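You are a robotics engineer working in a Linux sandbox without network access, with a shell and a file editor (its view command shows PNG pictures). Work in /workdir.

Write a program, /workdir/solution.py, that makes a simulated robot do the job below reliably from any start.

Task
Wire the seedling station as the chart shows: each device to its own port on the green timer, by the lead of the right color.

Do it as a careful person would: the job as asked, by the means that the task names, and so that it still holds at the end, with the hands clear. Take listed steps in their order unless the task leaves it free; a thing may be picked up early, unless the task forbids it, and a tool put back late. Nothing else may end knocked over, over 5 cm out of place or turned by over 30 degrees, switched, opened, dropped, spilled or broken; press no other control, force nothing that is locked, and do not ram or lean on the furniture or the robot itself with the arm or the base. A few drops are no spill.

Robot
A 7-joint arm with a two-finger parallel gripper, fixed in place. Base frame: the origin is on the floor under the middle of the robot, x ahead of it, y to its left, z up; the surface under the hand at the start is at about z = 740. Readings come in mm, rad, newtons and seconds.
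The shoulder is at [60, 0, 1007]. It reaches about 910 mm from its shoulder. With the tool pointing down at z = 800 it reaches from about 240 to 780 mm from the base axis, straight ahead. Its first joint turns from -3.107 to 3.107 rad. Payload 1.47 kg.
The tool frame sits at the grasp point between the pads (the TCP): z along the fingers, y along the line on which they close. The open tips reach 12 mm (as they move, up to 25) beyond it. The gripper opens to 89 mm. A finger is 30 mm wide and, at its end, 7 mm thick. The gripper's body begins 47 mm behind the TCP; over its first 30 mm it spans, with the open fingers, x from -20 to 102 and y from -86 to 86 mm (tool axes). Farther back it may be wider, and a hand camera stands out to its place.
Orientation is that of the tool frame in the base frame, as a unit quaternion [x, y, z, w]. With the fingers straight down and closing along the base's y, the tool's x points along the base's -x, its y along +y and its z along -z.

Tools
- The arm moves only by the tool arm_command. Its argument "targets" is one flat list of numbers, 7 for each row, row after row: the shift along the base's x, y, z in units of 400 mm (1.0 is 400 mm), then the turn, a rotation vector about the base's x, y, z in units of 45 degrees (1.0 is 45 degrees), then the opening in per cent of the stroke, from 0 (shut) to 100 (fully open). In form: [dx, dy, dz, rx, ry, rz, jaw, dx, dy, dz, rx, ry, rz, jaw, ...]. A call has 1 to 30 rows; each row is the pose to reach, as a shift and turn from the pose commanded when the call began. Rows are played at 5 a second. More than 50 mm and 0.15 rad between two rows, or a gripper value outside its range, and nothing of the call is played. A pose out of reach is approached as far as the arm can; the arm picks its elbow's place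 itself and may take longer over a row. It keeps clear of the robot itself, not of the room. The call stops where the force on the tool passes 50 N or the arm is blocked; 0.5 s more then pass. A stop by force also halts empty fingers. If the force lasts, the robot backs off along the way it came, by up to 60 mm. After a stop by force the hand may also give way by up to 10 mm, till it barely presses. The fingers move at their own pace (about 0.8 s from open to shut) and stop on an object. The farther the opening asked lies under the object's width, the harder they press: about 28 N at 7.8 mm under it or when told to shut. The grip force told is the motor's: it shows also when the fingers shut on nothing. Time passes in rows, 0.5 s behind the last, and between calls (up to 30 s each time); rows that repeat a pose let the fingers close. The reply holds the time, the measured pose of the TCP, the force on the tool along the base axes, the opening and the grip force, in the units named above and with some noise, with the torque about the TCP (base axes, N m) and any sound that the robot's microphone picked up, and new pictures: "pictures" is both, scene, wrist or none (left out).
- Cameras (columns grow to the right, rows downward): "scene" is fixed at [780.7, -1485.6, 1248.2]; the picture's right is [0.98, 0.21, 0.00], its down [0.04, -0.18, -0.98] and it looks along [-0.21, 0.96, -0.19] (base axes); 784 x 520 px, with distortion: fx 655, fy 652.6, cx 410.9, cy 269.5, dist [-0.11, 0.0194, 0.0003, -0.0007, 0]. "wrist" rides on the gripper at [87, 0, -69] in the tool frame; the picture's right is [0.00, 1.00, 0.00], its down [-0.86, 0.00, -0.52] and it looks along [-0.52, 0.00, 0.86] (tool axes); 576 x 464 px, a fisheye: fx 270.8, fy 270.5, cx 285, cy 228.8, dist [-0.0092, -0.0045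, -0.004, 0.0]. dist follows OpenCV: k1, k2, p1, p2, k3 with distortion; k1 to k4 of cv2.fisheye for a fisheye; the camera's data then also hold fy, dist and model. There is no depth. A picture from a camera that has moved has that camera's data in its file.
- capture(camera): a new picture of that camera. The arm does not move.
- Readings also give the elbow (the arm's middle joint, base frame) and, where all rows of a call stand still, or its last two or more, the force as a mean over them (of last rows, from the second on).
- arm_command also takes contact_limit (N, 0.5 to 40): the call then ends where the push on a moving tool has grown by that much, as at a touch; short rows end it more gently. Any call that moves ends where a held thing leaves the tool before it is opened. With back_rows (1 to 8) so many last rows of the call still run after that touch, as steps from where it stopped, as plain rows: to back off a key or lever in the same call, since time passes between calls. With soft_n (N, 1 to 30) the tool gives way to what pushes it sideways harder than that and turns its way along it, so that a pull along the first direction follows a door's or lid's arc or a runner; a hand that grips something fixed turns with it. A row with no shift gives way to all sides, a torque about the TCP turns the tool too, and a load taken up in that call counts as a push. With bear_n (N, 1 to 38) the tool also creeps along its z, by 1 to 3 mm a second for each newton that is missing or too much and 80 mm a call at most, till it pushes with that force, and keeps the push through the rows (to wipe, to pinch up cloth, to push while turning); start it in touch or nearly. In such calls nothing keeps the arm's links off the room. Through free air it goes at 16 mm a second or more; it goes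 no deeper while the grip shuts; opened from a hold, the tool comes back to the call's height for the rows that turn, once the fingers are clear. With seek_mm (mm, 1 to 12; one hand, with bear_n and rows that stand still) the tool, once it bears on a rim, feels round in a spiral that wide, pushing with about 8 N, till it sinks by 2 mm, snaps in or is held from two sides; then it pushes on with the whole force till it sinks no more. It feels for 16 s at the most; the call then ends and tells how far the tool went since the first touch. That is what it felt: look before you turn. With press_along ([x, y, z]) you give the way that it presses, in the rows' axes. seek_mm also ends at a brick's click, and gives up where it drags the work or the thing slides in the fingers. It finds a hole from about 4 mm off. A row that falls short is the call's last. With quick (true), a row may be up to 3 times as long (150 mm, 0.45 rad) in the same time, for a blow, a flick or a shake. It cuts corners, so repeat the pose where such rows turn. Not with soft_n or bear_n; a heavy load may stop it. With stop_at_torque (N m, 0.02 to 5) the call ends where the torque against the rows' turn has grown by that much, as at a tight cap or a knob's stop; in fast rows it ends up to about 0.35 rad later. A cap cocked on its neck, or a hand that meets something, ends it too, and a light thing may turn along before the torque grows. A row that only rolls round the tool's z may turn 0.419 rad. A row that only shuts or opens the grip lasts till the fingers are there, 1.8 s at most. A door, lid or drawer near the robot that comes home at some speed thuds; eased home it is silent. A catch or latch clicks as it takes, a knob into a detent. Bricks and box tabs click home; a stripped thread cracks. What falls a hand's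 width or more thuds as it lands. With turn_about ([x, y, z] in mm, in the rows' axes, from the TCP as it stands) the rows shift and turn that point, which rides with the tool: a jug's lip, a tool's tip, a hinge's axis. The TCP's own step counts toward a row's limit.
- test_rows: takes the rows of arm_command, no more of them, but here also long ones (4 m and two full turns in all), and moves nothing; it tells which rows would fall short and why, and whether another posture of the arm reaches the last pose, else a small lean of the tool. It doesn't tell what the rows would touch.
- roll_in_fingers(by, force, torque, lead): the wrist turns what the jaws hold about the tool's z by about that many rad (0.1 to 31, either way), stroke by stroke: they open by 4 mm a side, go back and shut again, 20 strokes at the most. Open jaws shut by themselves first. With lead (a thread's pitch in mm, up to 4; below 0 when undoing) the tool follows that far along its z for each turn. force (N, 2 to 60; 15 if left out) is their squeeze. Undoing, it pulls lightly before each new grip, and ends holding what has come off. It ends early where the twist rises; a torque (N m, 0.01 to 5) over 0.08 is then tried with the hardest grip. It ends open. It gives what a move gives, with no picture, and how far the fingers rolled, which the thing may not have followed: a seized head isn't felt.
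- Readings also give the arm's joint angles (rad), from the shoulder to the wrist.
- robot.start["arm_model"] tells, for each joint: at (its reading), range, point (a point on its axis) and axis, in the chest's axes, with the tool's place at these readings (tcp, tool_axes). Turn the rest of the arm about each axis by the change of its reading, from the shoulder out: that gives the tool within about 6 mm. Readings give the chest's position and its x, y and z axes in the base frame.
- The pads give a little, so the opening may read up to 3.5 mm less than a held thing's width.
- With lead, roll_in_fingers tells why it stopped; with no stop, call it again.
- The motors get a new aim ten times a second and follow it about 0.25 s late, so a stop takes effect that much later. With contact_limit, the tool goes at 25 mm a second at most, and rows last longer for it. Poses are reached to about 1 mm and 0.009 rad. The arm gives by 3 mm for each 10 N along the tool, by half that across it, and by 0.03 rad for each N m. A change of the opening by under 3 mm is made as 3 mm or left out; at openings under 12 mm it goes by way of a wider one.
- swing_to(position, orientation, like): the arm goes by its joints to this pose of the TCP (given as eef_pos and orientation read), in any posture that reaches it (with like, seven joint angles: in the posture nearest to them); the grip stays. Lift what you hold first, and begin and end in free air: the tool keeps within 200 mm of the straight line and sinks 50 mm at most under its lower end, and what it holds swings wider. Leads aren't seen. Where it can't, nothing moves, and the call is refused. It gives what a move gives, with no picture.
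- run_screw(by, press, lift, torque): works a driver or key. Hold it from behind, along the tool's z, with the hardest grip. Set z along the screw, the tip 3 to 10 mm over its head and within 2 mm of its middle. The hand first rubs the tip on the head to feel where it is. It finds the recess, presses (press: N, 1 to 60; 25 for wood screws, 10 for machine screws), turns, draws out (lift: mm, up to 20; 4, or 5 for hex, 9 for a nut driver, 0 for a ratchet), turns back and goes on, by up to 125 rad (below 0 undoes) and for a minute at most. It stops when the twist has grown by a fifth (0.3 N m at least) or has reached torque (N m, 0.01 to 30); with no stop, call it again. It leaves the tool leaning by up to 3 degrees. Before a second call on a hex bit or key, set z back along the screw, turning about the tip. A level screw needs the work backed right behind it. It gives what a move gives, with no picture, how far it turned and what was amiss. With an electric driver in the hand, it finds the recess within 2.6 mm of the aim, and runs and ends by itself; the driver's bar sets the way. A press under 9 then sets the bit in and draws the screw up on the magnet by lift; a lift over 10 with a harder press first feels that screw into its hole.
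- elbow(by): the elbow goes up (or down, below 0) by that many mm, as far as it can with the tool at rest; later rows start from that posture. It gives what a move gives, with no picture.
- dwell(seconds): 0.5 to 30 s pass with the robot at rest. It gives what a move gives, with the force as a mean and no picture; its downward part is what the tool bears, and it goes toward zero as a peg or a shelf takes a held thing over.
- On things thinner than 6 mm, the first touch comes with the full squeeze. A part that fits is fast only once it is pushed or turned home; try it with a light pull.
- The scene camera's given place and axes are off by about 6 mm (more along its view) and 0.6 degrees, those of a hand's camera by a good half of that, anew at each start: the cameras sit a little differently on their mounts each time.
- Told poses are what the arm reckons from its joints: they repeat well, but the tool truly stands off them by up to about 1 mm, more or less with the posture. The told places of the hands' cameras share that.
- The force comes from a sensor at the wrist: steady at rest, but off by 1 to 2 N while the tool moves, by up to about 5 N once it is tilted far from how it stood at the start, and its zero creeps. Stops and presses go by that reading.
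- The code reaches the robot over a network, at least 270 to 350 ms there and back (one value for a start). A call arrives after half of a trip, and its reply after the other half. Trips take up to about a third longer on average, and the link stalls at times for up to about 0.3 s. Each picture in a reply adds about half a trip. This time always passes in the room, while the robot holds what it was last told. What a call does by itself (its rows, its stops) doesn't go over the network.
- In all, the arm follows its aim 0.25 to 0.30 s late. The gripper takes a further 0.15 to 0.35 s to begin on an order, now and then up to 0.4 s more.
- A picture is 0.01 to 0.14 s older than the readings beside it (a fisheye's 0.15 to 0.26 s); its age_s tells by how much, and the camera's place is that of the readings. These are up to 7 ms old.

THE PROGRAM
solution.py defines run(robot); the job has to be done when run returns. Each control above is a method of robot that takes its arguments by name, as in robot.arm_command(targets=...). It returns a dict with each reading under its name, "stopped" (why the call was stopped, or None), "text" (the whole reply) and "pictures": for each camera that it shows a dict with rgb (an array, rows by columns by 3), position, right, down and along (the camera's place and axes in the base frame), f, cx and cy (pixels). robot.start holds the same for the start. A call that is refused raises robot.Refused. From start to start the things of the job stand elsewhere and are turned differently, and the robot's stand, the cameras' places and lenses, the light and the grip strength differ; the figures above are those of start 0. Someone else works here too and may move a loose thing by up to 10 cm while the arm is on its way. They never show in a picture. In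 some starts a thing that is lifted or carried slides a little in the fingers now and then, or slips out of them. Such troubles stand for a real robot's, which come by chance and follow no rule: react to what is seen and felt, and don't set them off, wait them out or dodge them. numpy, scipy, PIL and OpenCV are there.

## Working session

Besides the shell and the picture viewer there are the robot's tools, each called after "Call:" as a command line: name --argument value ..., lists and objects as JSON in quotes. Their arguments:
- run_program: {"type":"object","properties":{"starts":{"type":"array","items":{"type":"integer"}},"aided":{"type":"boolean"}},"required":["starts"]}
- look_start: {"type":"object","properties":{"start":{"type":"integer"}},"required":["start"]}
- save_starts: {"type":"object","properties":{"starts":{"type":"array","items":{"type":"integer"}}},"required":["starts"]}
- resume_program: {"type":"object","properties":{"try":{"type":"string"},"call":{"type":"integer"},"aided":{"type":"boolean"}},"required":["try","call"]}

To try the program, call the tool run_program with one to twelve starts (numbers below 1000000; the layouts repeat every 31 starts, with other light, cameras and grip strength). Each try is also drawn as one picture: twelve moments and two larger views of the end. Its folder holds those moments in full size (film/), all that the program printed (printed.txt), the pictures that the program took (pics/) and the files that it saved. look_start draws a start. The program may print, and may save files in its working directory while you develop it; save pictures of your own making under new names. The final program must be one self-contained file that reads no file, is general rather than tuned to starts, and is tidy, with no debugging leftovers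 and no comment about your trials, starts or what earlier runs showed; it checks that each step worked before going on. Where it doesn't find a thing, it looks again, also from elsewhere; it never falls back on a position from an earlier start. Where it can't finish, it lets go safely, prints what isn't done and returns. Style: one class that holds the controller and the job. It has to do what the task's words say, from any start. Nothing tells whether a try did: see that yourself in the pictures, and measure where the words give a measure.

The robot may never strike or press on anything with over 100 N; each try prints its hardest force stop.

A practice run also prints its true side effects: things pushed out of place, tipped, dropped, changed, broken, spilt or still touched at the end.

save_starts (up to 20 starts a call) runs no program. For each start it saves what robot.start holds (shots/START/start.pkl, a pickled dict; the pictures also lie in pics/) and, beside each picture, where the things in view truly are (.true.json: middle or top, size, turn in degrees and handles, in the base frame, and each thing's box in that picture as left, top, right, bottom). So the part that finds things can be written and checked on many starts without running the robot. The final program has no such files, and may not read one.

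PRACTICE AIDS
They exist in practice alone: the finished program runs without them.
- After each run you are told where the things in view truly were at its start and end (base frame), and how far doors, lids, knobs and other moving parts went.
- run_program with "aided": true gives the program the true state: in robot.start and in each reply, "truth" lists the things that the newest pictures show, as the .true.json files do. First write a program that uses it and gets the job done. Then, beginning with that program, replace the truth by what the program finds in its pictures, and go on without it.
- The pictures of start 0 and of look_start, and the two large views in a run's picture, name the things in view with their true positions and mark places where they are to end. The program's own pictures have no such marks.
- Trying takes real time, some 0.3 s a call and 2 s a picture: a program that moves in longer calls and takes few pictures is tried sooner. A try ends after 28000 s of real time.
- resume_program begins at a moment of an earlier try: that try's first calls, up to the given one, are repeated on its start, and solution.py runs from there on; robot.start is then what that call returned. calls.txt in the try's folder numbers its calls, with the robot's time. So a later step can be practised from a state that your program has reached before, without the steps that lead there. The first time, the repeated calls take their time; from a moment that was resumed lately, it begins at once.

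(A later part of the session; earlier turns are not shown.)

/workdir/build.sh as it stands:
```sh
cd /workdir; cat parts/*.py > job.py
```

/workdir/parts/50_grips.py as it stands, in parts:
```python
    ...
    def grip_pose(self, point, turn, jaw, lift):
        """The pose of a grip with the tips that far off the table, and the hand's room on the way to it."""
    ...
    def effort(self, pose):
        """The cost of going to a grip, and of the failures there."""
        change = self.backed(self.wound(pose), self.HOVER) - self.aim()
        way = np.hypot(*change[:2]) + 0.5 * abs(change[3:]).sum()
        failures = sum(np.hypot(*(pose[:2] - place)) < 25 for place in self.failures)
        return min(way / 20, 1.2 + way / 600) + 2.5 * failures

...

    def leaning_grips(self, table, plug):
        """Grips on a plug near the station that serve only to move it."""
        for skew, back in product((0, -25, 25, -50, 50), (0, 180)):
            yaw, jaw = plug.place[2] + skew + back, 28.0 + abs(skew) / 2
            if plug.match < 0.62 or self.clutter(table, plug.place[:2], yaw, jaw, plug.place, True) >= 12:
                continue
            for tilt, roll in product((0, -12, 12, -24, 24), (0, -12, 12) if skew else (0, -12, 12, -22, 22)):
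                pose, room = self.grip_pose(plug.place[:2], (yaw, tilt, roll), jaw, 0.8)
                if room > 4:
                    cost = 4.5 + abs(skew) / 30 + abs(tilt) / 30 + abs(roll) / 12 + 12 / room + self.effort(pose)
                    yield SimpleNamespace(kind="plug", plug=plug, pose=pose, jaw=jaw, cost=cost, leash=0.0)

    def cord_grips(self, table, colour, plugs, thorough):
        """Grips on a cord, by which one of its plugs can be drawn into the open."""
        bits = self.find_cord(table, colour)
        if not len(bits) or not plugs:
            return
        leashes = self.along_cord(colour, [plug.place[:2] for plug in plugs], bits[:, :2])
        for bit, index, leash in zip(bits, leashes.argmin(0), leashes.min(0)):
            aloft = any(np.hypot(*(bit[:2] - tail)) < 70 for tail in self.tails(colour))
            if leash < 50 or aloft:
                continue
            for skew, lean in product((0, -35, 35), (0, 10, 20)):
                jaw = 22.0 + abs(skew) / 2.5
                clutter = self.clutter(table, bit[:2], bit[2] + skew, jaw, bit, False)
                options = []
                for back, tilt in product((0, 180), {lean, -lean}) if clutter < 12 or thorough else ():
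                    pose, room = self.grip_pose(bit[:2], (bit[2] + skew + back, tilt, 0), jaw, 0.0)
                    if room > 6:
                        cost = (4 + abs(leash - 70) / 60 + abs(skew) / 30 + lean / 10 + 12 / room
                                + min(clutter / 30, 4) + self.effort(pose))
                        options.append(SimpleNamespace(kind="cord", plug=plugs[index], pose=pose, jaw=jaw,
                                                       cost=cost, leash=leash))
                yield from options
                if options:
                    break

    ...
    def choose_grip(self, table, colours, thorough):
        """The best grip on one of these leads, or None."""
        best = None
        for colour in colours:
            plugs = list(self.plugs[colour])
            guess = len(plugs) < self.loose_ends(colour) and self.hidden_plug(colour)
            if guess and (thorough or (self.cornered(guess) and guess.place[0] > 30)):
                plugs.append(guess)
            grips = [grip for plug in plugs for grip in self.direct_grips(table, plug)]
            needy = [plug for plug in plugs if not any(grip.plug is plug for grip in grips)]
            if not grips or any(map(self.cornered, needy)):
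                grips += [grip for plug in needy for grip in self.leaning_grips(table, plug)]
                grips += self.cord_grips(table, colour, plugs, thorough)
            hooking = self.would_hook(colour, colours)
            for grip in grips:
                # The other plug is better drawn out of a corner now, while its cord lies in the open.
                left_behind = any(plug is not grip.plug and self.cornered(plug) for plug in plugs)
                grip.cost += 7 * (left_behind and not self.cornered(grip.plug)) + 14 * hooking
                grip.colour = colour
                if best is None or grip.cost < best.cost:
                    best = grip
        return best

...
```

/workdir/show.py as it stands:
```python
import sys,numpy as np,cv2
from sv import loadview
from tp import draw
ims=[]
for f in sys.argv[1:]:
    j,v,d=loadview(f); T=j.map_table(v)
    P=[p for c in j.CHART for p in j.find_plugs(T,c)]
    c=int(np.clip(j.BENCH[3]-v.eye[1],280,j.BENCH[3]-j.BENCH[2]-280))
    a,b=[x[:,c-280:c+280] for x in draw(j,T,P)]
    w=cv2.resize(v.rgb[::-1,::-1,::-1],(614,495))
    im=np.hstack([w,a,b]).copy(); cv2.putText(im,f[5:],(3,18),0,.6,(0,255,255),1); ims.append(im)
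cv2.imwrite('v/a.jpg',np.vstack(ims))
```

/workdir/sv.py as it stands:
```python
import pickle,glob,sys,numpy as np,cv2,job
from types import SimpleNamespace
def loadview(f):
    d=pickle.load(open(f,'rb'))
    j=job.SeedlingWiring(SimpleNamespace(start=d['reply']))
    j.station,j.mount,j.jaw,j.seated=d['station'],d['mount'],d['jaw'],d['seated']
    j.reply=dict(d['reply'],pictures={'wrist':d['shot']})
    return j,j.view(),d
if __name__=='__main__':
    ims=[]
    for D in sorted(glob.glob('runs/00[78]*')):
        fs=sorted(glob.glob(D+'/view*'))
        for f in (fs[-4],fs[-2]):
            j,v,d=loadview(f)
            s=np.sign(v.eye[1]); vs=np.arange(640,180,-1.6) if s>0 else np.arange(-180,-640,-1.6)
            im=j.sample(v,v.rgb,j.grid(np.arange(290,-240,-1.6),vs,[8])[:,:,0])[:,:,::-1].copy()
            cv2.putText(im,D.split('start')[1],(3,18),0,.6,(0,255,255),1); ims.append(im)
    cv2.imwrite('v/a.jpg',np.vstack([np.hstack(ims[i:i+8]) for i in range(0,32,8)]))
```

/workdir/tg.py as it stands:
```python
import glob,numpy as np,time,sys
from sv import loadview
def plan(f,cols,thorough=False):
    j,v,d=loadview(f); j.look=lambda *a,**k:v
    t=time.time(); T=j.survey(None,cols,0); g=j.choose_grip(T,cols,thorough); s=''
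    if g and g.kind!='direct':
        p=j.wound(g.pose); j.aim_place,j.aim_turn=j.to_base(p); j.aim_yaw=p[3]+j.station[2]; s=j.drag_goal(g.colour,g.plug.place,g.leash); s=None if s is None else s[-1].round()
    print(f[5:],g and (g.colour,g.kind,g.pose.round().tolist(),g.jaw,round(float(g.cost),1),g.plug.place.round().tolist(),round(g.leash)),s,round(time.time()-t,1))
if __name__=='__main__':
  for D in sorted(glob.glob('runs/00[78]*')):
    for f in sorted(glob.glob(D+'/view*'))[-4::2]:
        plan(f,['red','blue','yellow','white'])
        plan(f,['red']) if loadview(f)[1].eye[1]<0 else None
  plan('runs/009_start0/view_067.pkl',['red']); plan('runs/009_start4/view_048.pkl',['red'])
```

View /workdir/v/a.jpg

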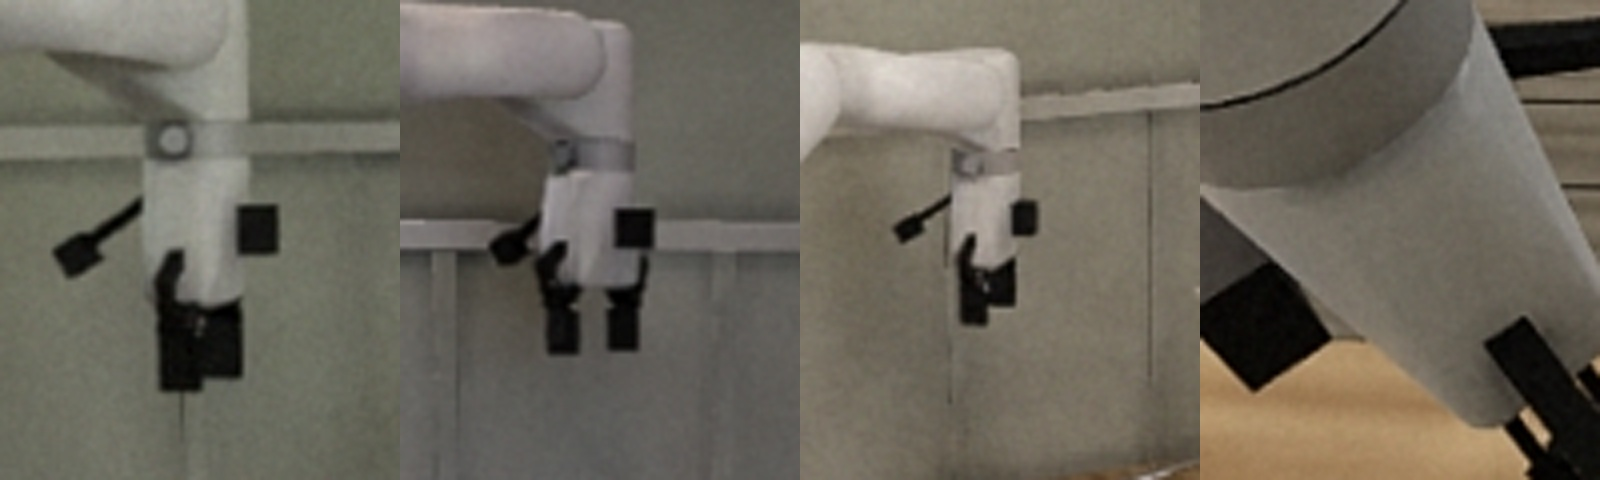

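```bash
cd /workdir && python - <<'E'
p='parts/50_grips.py'; s=open(p).read()
a=s.index("    def leaning_grips"); b=s.index("    def cord_grips")
s=s[:a]+'''    def leaning_grips(self, table, plug, thorough):
        """Grips on a plug near the station that serve only to move it."""
        leans = sorted((abs(tilt) / 30 + abs(roll) / 12, tilt, roll)
                       for tilt, roll in product(range(-24, 25, 6), repeat=2))
        for skew, back in product((0, -25, 25, -50, 50), (0, 180)):
            yaw, jaw = plug.place[2] + skew + back, 28.0 + abs(skew) / 2
            clutter = self.clutter(table, plug.place[:2], yaw, jaw, plug.place, True)
            if plug.match < 0.62 or clutter > (150 if thorough else 40):
                continue
            for cost, tilt, roll in leans:
                pose, room = self.grip_pose(plug.place[:2], (yaw, tilt, roll), jaw, 0.8)
                if room > (3 if thorough else 6) and abs(roll) + abs(skew) / 4 < 25:
                    cost += 4.5 + abs(skew) / 30 + clutter / 30 + 12 / room + self.effort(pose)
                    yield SimpleNamespace(kind="plug", plug=plug, pose=pose, jaw=jaw, cost=cost, leash=0.0)
                    break

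'''+s[b:]
s=s.replace("self.leaning_grips(table, plug)]","self.leaning_grips(table, plug, thorough)]")
open(p,'w').write(s)
E
sh build.sh; python - <<'E'
from tg import plan
import glob
plan('runs/009_start0/view_067.pkl',['red']); plan('runs/009_start4/view_048.pkl',['red'])
for f in sorted(glob.glob('runs/00[78]_start16/view*'))[-4:]: plan(f,['red']); plan(f,['red'],True)
E
python show.py $(ls runs/00[78]_start16/view* | tail -4 | head -2)
```

```text
009_start0/view_067.pkl ('red', 'plug', [97.0, -313.0, 13.0, -7.0, 0.0, 24.0], 28.0, 9.8, [97.0, -313.0, -7.0], 0) [  50. -375.   29.   -7.    0.    0.] 1.0
009_start4/view_048.pkl ('red', 'plug', [99.0, -315.0, 13.0, 352.0, 0.0, 24.0], 28.0, 10.0, [99.0, -315.0, 352.0], 0) [ 100. -400.   29.   -8.    0.    0.] 1.0
008_start16/view_007.pkl None  0.7
008_start16/view_007.pkl ('red', 'plug', [114.0, -318.0, 13.0, 333.0, 0.0, 24.0], 28.0, 12.6, [114.0, -318.0, 333.0], 0) [  50. -425.   29.  -27.    0.    0.] 0.7
008_start16/view_008.pkl None  0.6
008_start16/view_008.pkl None  0.7
008_start16/view_010.pkl None  0.3
008_start16/view_010.pkl None  0.2
008_start16/view_011.pkl None  0.2
008_start16/view_011.pkl None  0.2
```

View /workdir/v/a.jpg

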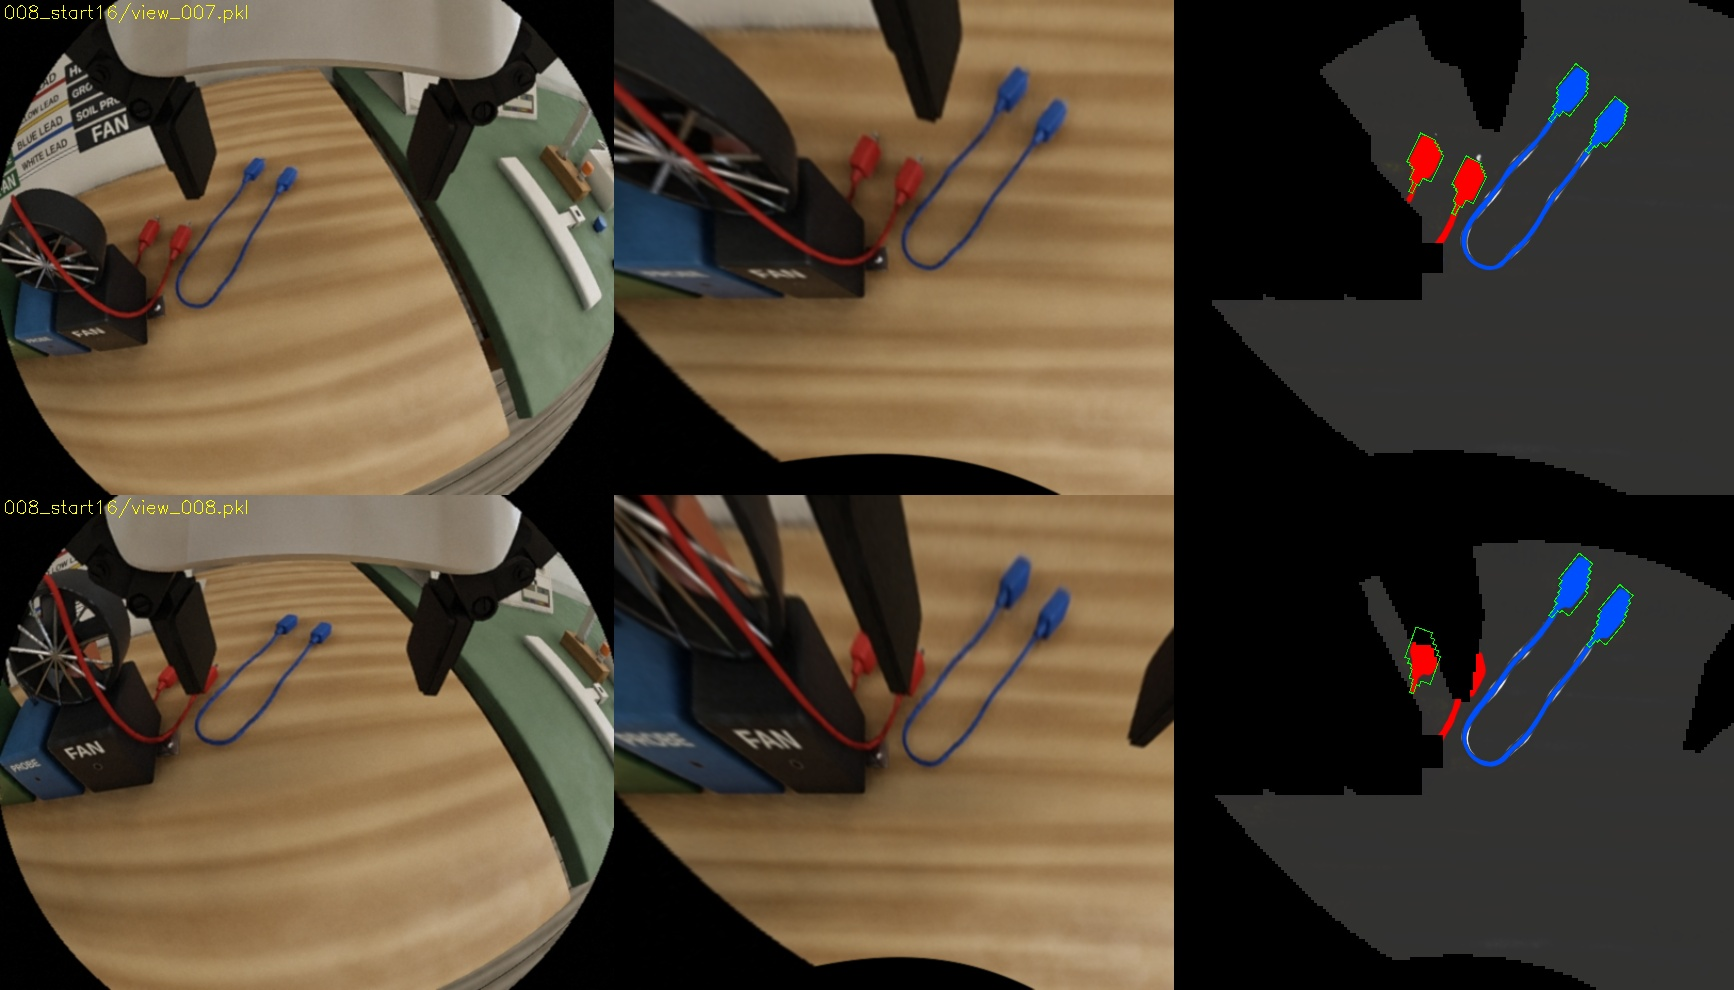

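```bash
cd /workdir && cat solution.py
```

```text
import sys; sys.path.insert(0,'/workdir')
import job, dev
def run(robot):
    dev.instrument(job.SeedlingWiring)(robot).work()
```

Call:
run_program --starts '[0,4,19,2,10,21]' --aided true

```text
start 0: the program ran to its end; ended at 1935 s after 598 calls; force stops 0; side effects: none; picture: runs/011_start0/film.png
truly, at the start (base frame, mm): red lead middle [569.0, 125.0, 742.0]; red plug middle [653.0, 254.0, 748.0], turned -42.0 degrees; red plug middle [688.0, 222.0, 748.0], turned -42.0 degrees; yellow lead middle [107.0, 658.0, 744.0]; yellow plug middle [202.0, 716.0, 748.0], turned -66.0 degrees; blue lead middle [724.0, 12.0, 743.0]; blue plug middle [732.0, 127.0, 748.0], turned -16.0 degrees; blue plug middle [778.0, 113.0, 748.0], turned -16.0 degrees; white lead middle [18.0, 657.0, 743.0]; white plug middle [95.0, 792.0, 748.0], turned -39.0 degrees; white plug middle [129.0, 761.0, 748.0], turned -40.0 degrees
truly, at the end (base frame, mm): red lead middle [230.0, 376.0, 752.0]; red plug middle [181.0, 559.0, 779.0], turned -44.0 degrees; red plug middle [404.0, 337.0, 780.0], turned -45.0 degrees; yellow lead middle [184.0, 390.0, 754.0]; yellow plug middle [238.0, 501.0, 779.0], turned -43.0 degrees; yellow plug middle [158.0, 470.0, 748.0], turned 14.0 degrees; blue lead middle [341.0, 283.0, 762.0]; blue plug middle [459.0, 281.0, 779.0], turned -47.0 degrees; blue plug middle [367.0, 372.0, 780.0], turned -44.0 degrees; white lead middle [103.0, 381.0, 735.0]; white plug middle [-12.0, 519.0, 748.0], turned 29.0 degrees; white plug middle [117.0, 520.0, 748.0], turned 27.0 degrees; wiring chart middle [716.0, 469.0, 873.0], turned -56.0 degrees

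start 4: the program ran to its end; ended at 1619 s after 540 calls; force stops 0; side effects: none; picture: runs/011_start4/film.png
truly, at the start (base frame, mm): red lead middle [584.0, 148.0, 743.0]; yellow lead middle [163.0, 654.0, 748.0]; yellow plug middle [214.0, 751.0, 748.0], turned -31.0 degrees; yellow plug middle [255.0, 726.0, 748.0], turned -31.0 degrees; blue lead middle [581.0, 40.0, 744.0]; blue plug middle [678.0, 97.0, 748.0], turned -68.0 degrees; blue plug middle [695.0, 57.0, 748.0], turned -71.0 degrees; white lead middle [-12.0, 542.0, 740.0]; white plug middle [79.0, 666.0, 748.0], turned -45.0 degrees; white plug middle [113.0, 632.0, 748.0], turned -45.0 degrees
truly, at the end (base frame, mm): red lead middle [264.0, 404.0, 754.0]; red plug middle [404.0, 336.0, 780.0], turned -45.0 degrees; red plug middle [181.0, 558.0, 780.0], turned -45.0 degrees; yellow lead middle [266.0, 313.0, 744.0]; yellow plug middle [206.0, 400.0, 748.0], turned 48.0 degrees; yellow plug middle [186.0, 393.0, 748.0], turned 56.0 degrees; blue lead middle [359.0, 318.0, 746.0]; blue plug middle [466.0, 279.0, 748.0], turned -122.0 degrees; blue plug middle [453.0, 262.0, 748.0], turned -108.0 degrees; white lead middle [75.0, 389.0, 541.0]; white plug middle [140.0, 434.0, 751.0], turned -28.0 degrees; wiring chart middle [735.0, 485.0, 873.0], turned -30.0 degrees

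start 19: the program ran to its end; ended at 1305 s after 434 calls; force stops 0; side effects: none; picture: runs/011_start19/film.png
truly, at the start (base frame, mm): red lead middle [769.0, 168.0, 744.0]; red plug middle [817.0, 313.0, 748.0], turned -58.0 degrees; red plug middle [842.0, 272.0, 748.0], turned -58.0 degrees; yellow lead middle [192.0, 554.0, 744.0]; yellow plug middle [296.0, 598.0, 748.0], turned -79.0 degrees; yellow plug middle [307.0, 556.0, 748.0], turned -83.0 degrees; blue lead middle [763.0, 40.0, 743.0]; blue plug middle [857.0, 105.0, 748.0], turned -68.0 degrees; blue plug middle [875.0, 61.0, 748.0], turned -68.0 degrees; white lead middle [177.0, 627.0, 742.0]; white plug middle [294.0, 727.0, 748.0], turned -58.0 degrees; white plug middle [318.0, 686.0, 748.0], turned -61.0 degrees
truly, at the end (base frame, mm): red lead middle [464.0, 363.0, 777.0]; red plug middle [580.0, 300.0, 780.0], turned -45.0 degrees; red plug middle [357.0, 523.0, 780.0], turned 114.0 degrees; yellow lead middle [405.0, 342.0, 768.0]; yellow plug middle [507.0, 375.0, 780.0], turned -45.0 degrees; yellow plug middle [415.0, 467.0, 780.0], turned -45.0 degrees; blue lead middle [552.0, 285.0, 755.0]; blue plug middle [637.0, 245.0, 780.0], turned -45.0 degrees; blue plug middle [543.0, 336.0, 779.0], turned -43.0 degrees; white lead middle [515.0, 276.0, 769.0]; white plug middle [693.0, 189.0, 779.0], turned -45.0 degrees; white plug middle [471.0, 411.0, 780.0], turned -45.0 degrees; wiring chart middle [907.0, 491.0, 873.0], turned -51.0 degrees

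start 2: the program ran to its end; ended at 1838 s after 556 calls; force stops 2, the hardest at 74 N; side effects: none; picture: runs/011_start2/film.png
truly, at the start (base frame, mm): red lead middle [459.0, -385.0, 744.0]; red plug middle [579.0, -301.0, 748.0], turned -109.0 degrees; yellow lead middle [439.0, 241.0, 743.0]; yellow plug middle [545.0, 265.0, 748.0], turned -79.0 degrees; yellow plug middle [554.0, 218.0, 748.0], turned -79.0 degrees; blue lead middle [431.0, -487.0, 743.0]; blue plug middle [546.0, -485.0, 748.0], turned -101.0 degrees; blue plug middle [536.0, -532.0, 748.0], turned -101.0 degrees; white lead middle [478.0, 329.0, 742.0]; white plug middle [626.0, 317.0, 748.0], turned -94.0 degrees; white plug middle [623.0, 269.0, 748.0], turned -94.0 degrees
truly, at the end (base frame, mm): red lead middle [355.0, -41.0, 774.0]; red plug middle [422.0, 165.0, 780.0], turned -86.0 degrees; red plug middle [422.0, -148.0, 779.0], turned -90.0 degrees; yellow lead middle [332.0, -133.0, 795.0]; yellow plug middle [423.0, -45.0, 779.0], turned -89.0 degrees; yellow plug middle [271.0, -141.0, 748.0], turned 119.0 degrees; blue lead middle [374.0, -172.0, 765.0]; blue plug middle [423.0, -96.0, 780.0], turned -90.0 degrees; blue plug middle [423.0, -227.0, 780.0], turned -90.0 degrees; white lead middle [365.0, -124.0, 759.0]; white plug middle [423.0, 7.0, 779.0], turned -88.0 degrees; white plug middle [423.0, -307.0, 779.0], turned -91.0 degrees; wiring chart middle [793.0, -260.0, 873.0], turned -78.0 degrees

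start 10: the program ran to its end; ended at 557 s after 173 calls; force stops 0; side effects: none; picture: runs/011_start10/film.png
truly, at the start (base frame, mm): red lead middle [650.0, 177.0, 743.0]; red plug middle [691.0, 325.0, 748.0], turned -25.0 degrees; red plug middle [735.0, 304.0, 748.0], turned -25.0 degrees; yellow lead middle [183.0, 642.0, 745.0]; yellow plug middle [217.0, 738.0, 748.0], turned -12.0 degrees; yellow plug middle [264.0, 728.0, 748.0], turned -12.0 degrees; blue lead middle [695.0, 184.0, 744.0]; blue plug middle [800.0, 240.0, 748.0], turned -69.0 degrees; blue plug middle [804.0, 191.0, 748.0], turned -71.0 degrees; white lead middle [45.0, 641.0, 742.0]; white plug middle [97.0, 786.0, 748.0], turned -29.0 degrees; white plug middle [139.0, 763.0, 748.0], turned -29.0 degrees
truly, at the end (base frame, mm): red lead middle [474.0, 147.0, 749.0]; red plug middle [404.0, 337.0, 780.0], turned -45.0 degrees; red plug middle [675.0, 172.0, 748.0], turned -28.0 degrees; yellow lead middle [183.0, 642.0, 745.0]; blue lead middle [698.0, 144.0, 743.0]; blue plug middle [779.0, 223.0, 748.0], turned -52.0 degrees; blue plug middle [803.0, 188.0, 748.0], turned -56.0 degrees; white lead middle [45.0, 641.0, 742.0]; white plug middle [97.0, 786.0, 748.0], turned -29.0 degrees; wiring chart middle [710.0, 555.0, 873.0], turned -43.0 degrees

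start 21: the program ran to its end; ended at 726 s after 245 calls; force stops 0; side effects: none; picture: runs/011_start21/film.png
truly, at the start (base frame, mm): red lead middle [612.0, 119.0, 742.0]; red plug middle [711.0, 237.0, 748.0], turned -49.0 degrees; red plug middle [742.0, 201.0, 748.0], turned -49.0 degrees; yellow lead middle [115.0, 563.0, 743.0]; yellow plug middle [160.0, 669.0, 748.0], turned -35.0 degrees; yellow plug middle [199.0, 641.0, 748.0], turned -35.0 degrees; blue lead middle [813.0, 138.0, 743.0]; blue plug middle [826.0, 252.0, 748.0], turned -19.0 degrees; blue plug middle [872.0, 236.0, 748.0], turned -19.0 degrees; white lead middle [90.0, 651.0, 742.0]; white plug middle [145.0, 786.0, 748.0], turned -18.0 degrees; white plug middle [191.0, 771.0, 748.0], turned -18.0 degrees; wiring chart middle [703.0, 555.0, 873.0], turned -27.0 degrees
truly, at the end (base frame, mm): red lead middle [457.0, 69.0, 741.0]; red plug middle [611.0, 94.0, 748.0], turned -80.0 degrees; red plug middle [602.0, 74.0, 748.0], turned -96.0 degrees; yellow lead middle [115.0, 563.0, 743.0]; yellow plug middle [160.0, 669.0, 748.0], turned -35.0 degrees; blue lead middle [408.0, 289.0, 756.0]; blue plug middle [402.0, 337.0, 780.0], turned -45.0 degrees; blue plug middle [495.0, 245.0, 780.0], turned -46.0 degrees; white lead middle [90.0, 651.0, 742.0]; white plug middle [145.0, 786.0, 748.0], turned -18.0 degrees; white plug middle [191.0, 771.0, 748.0], turned -18.0 degrees; wiring chart middle [703.0, 555.0, 873.0], turned -27.0 degrees
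```

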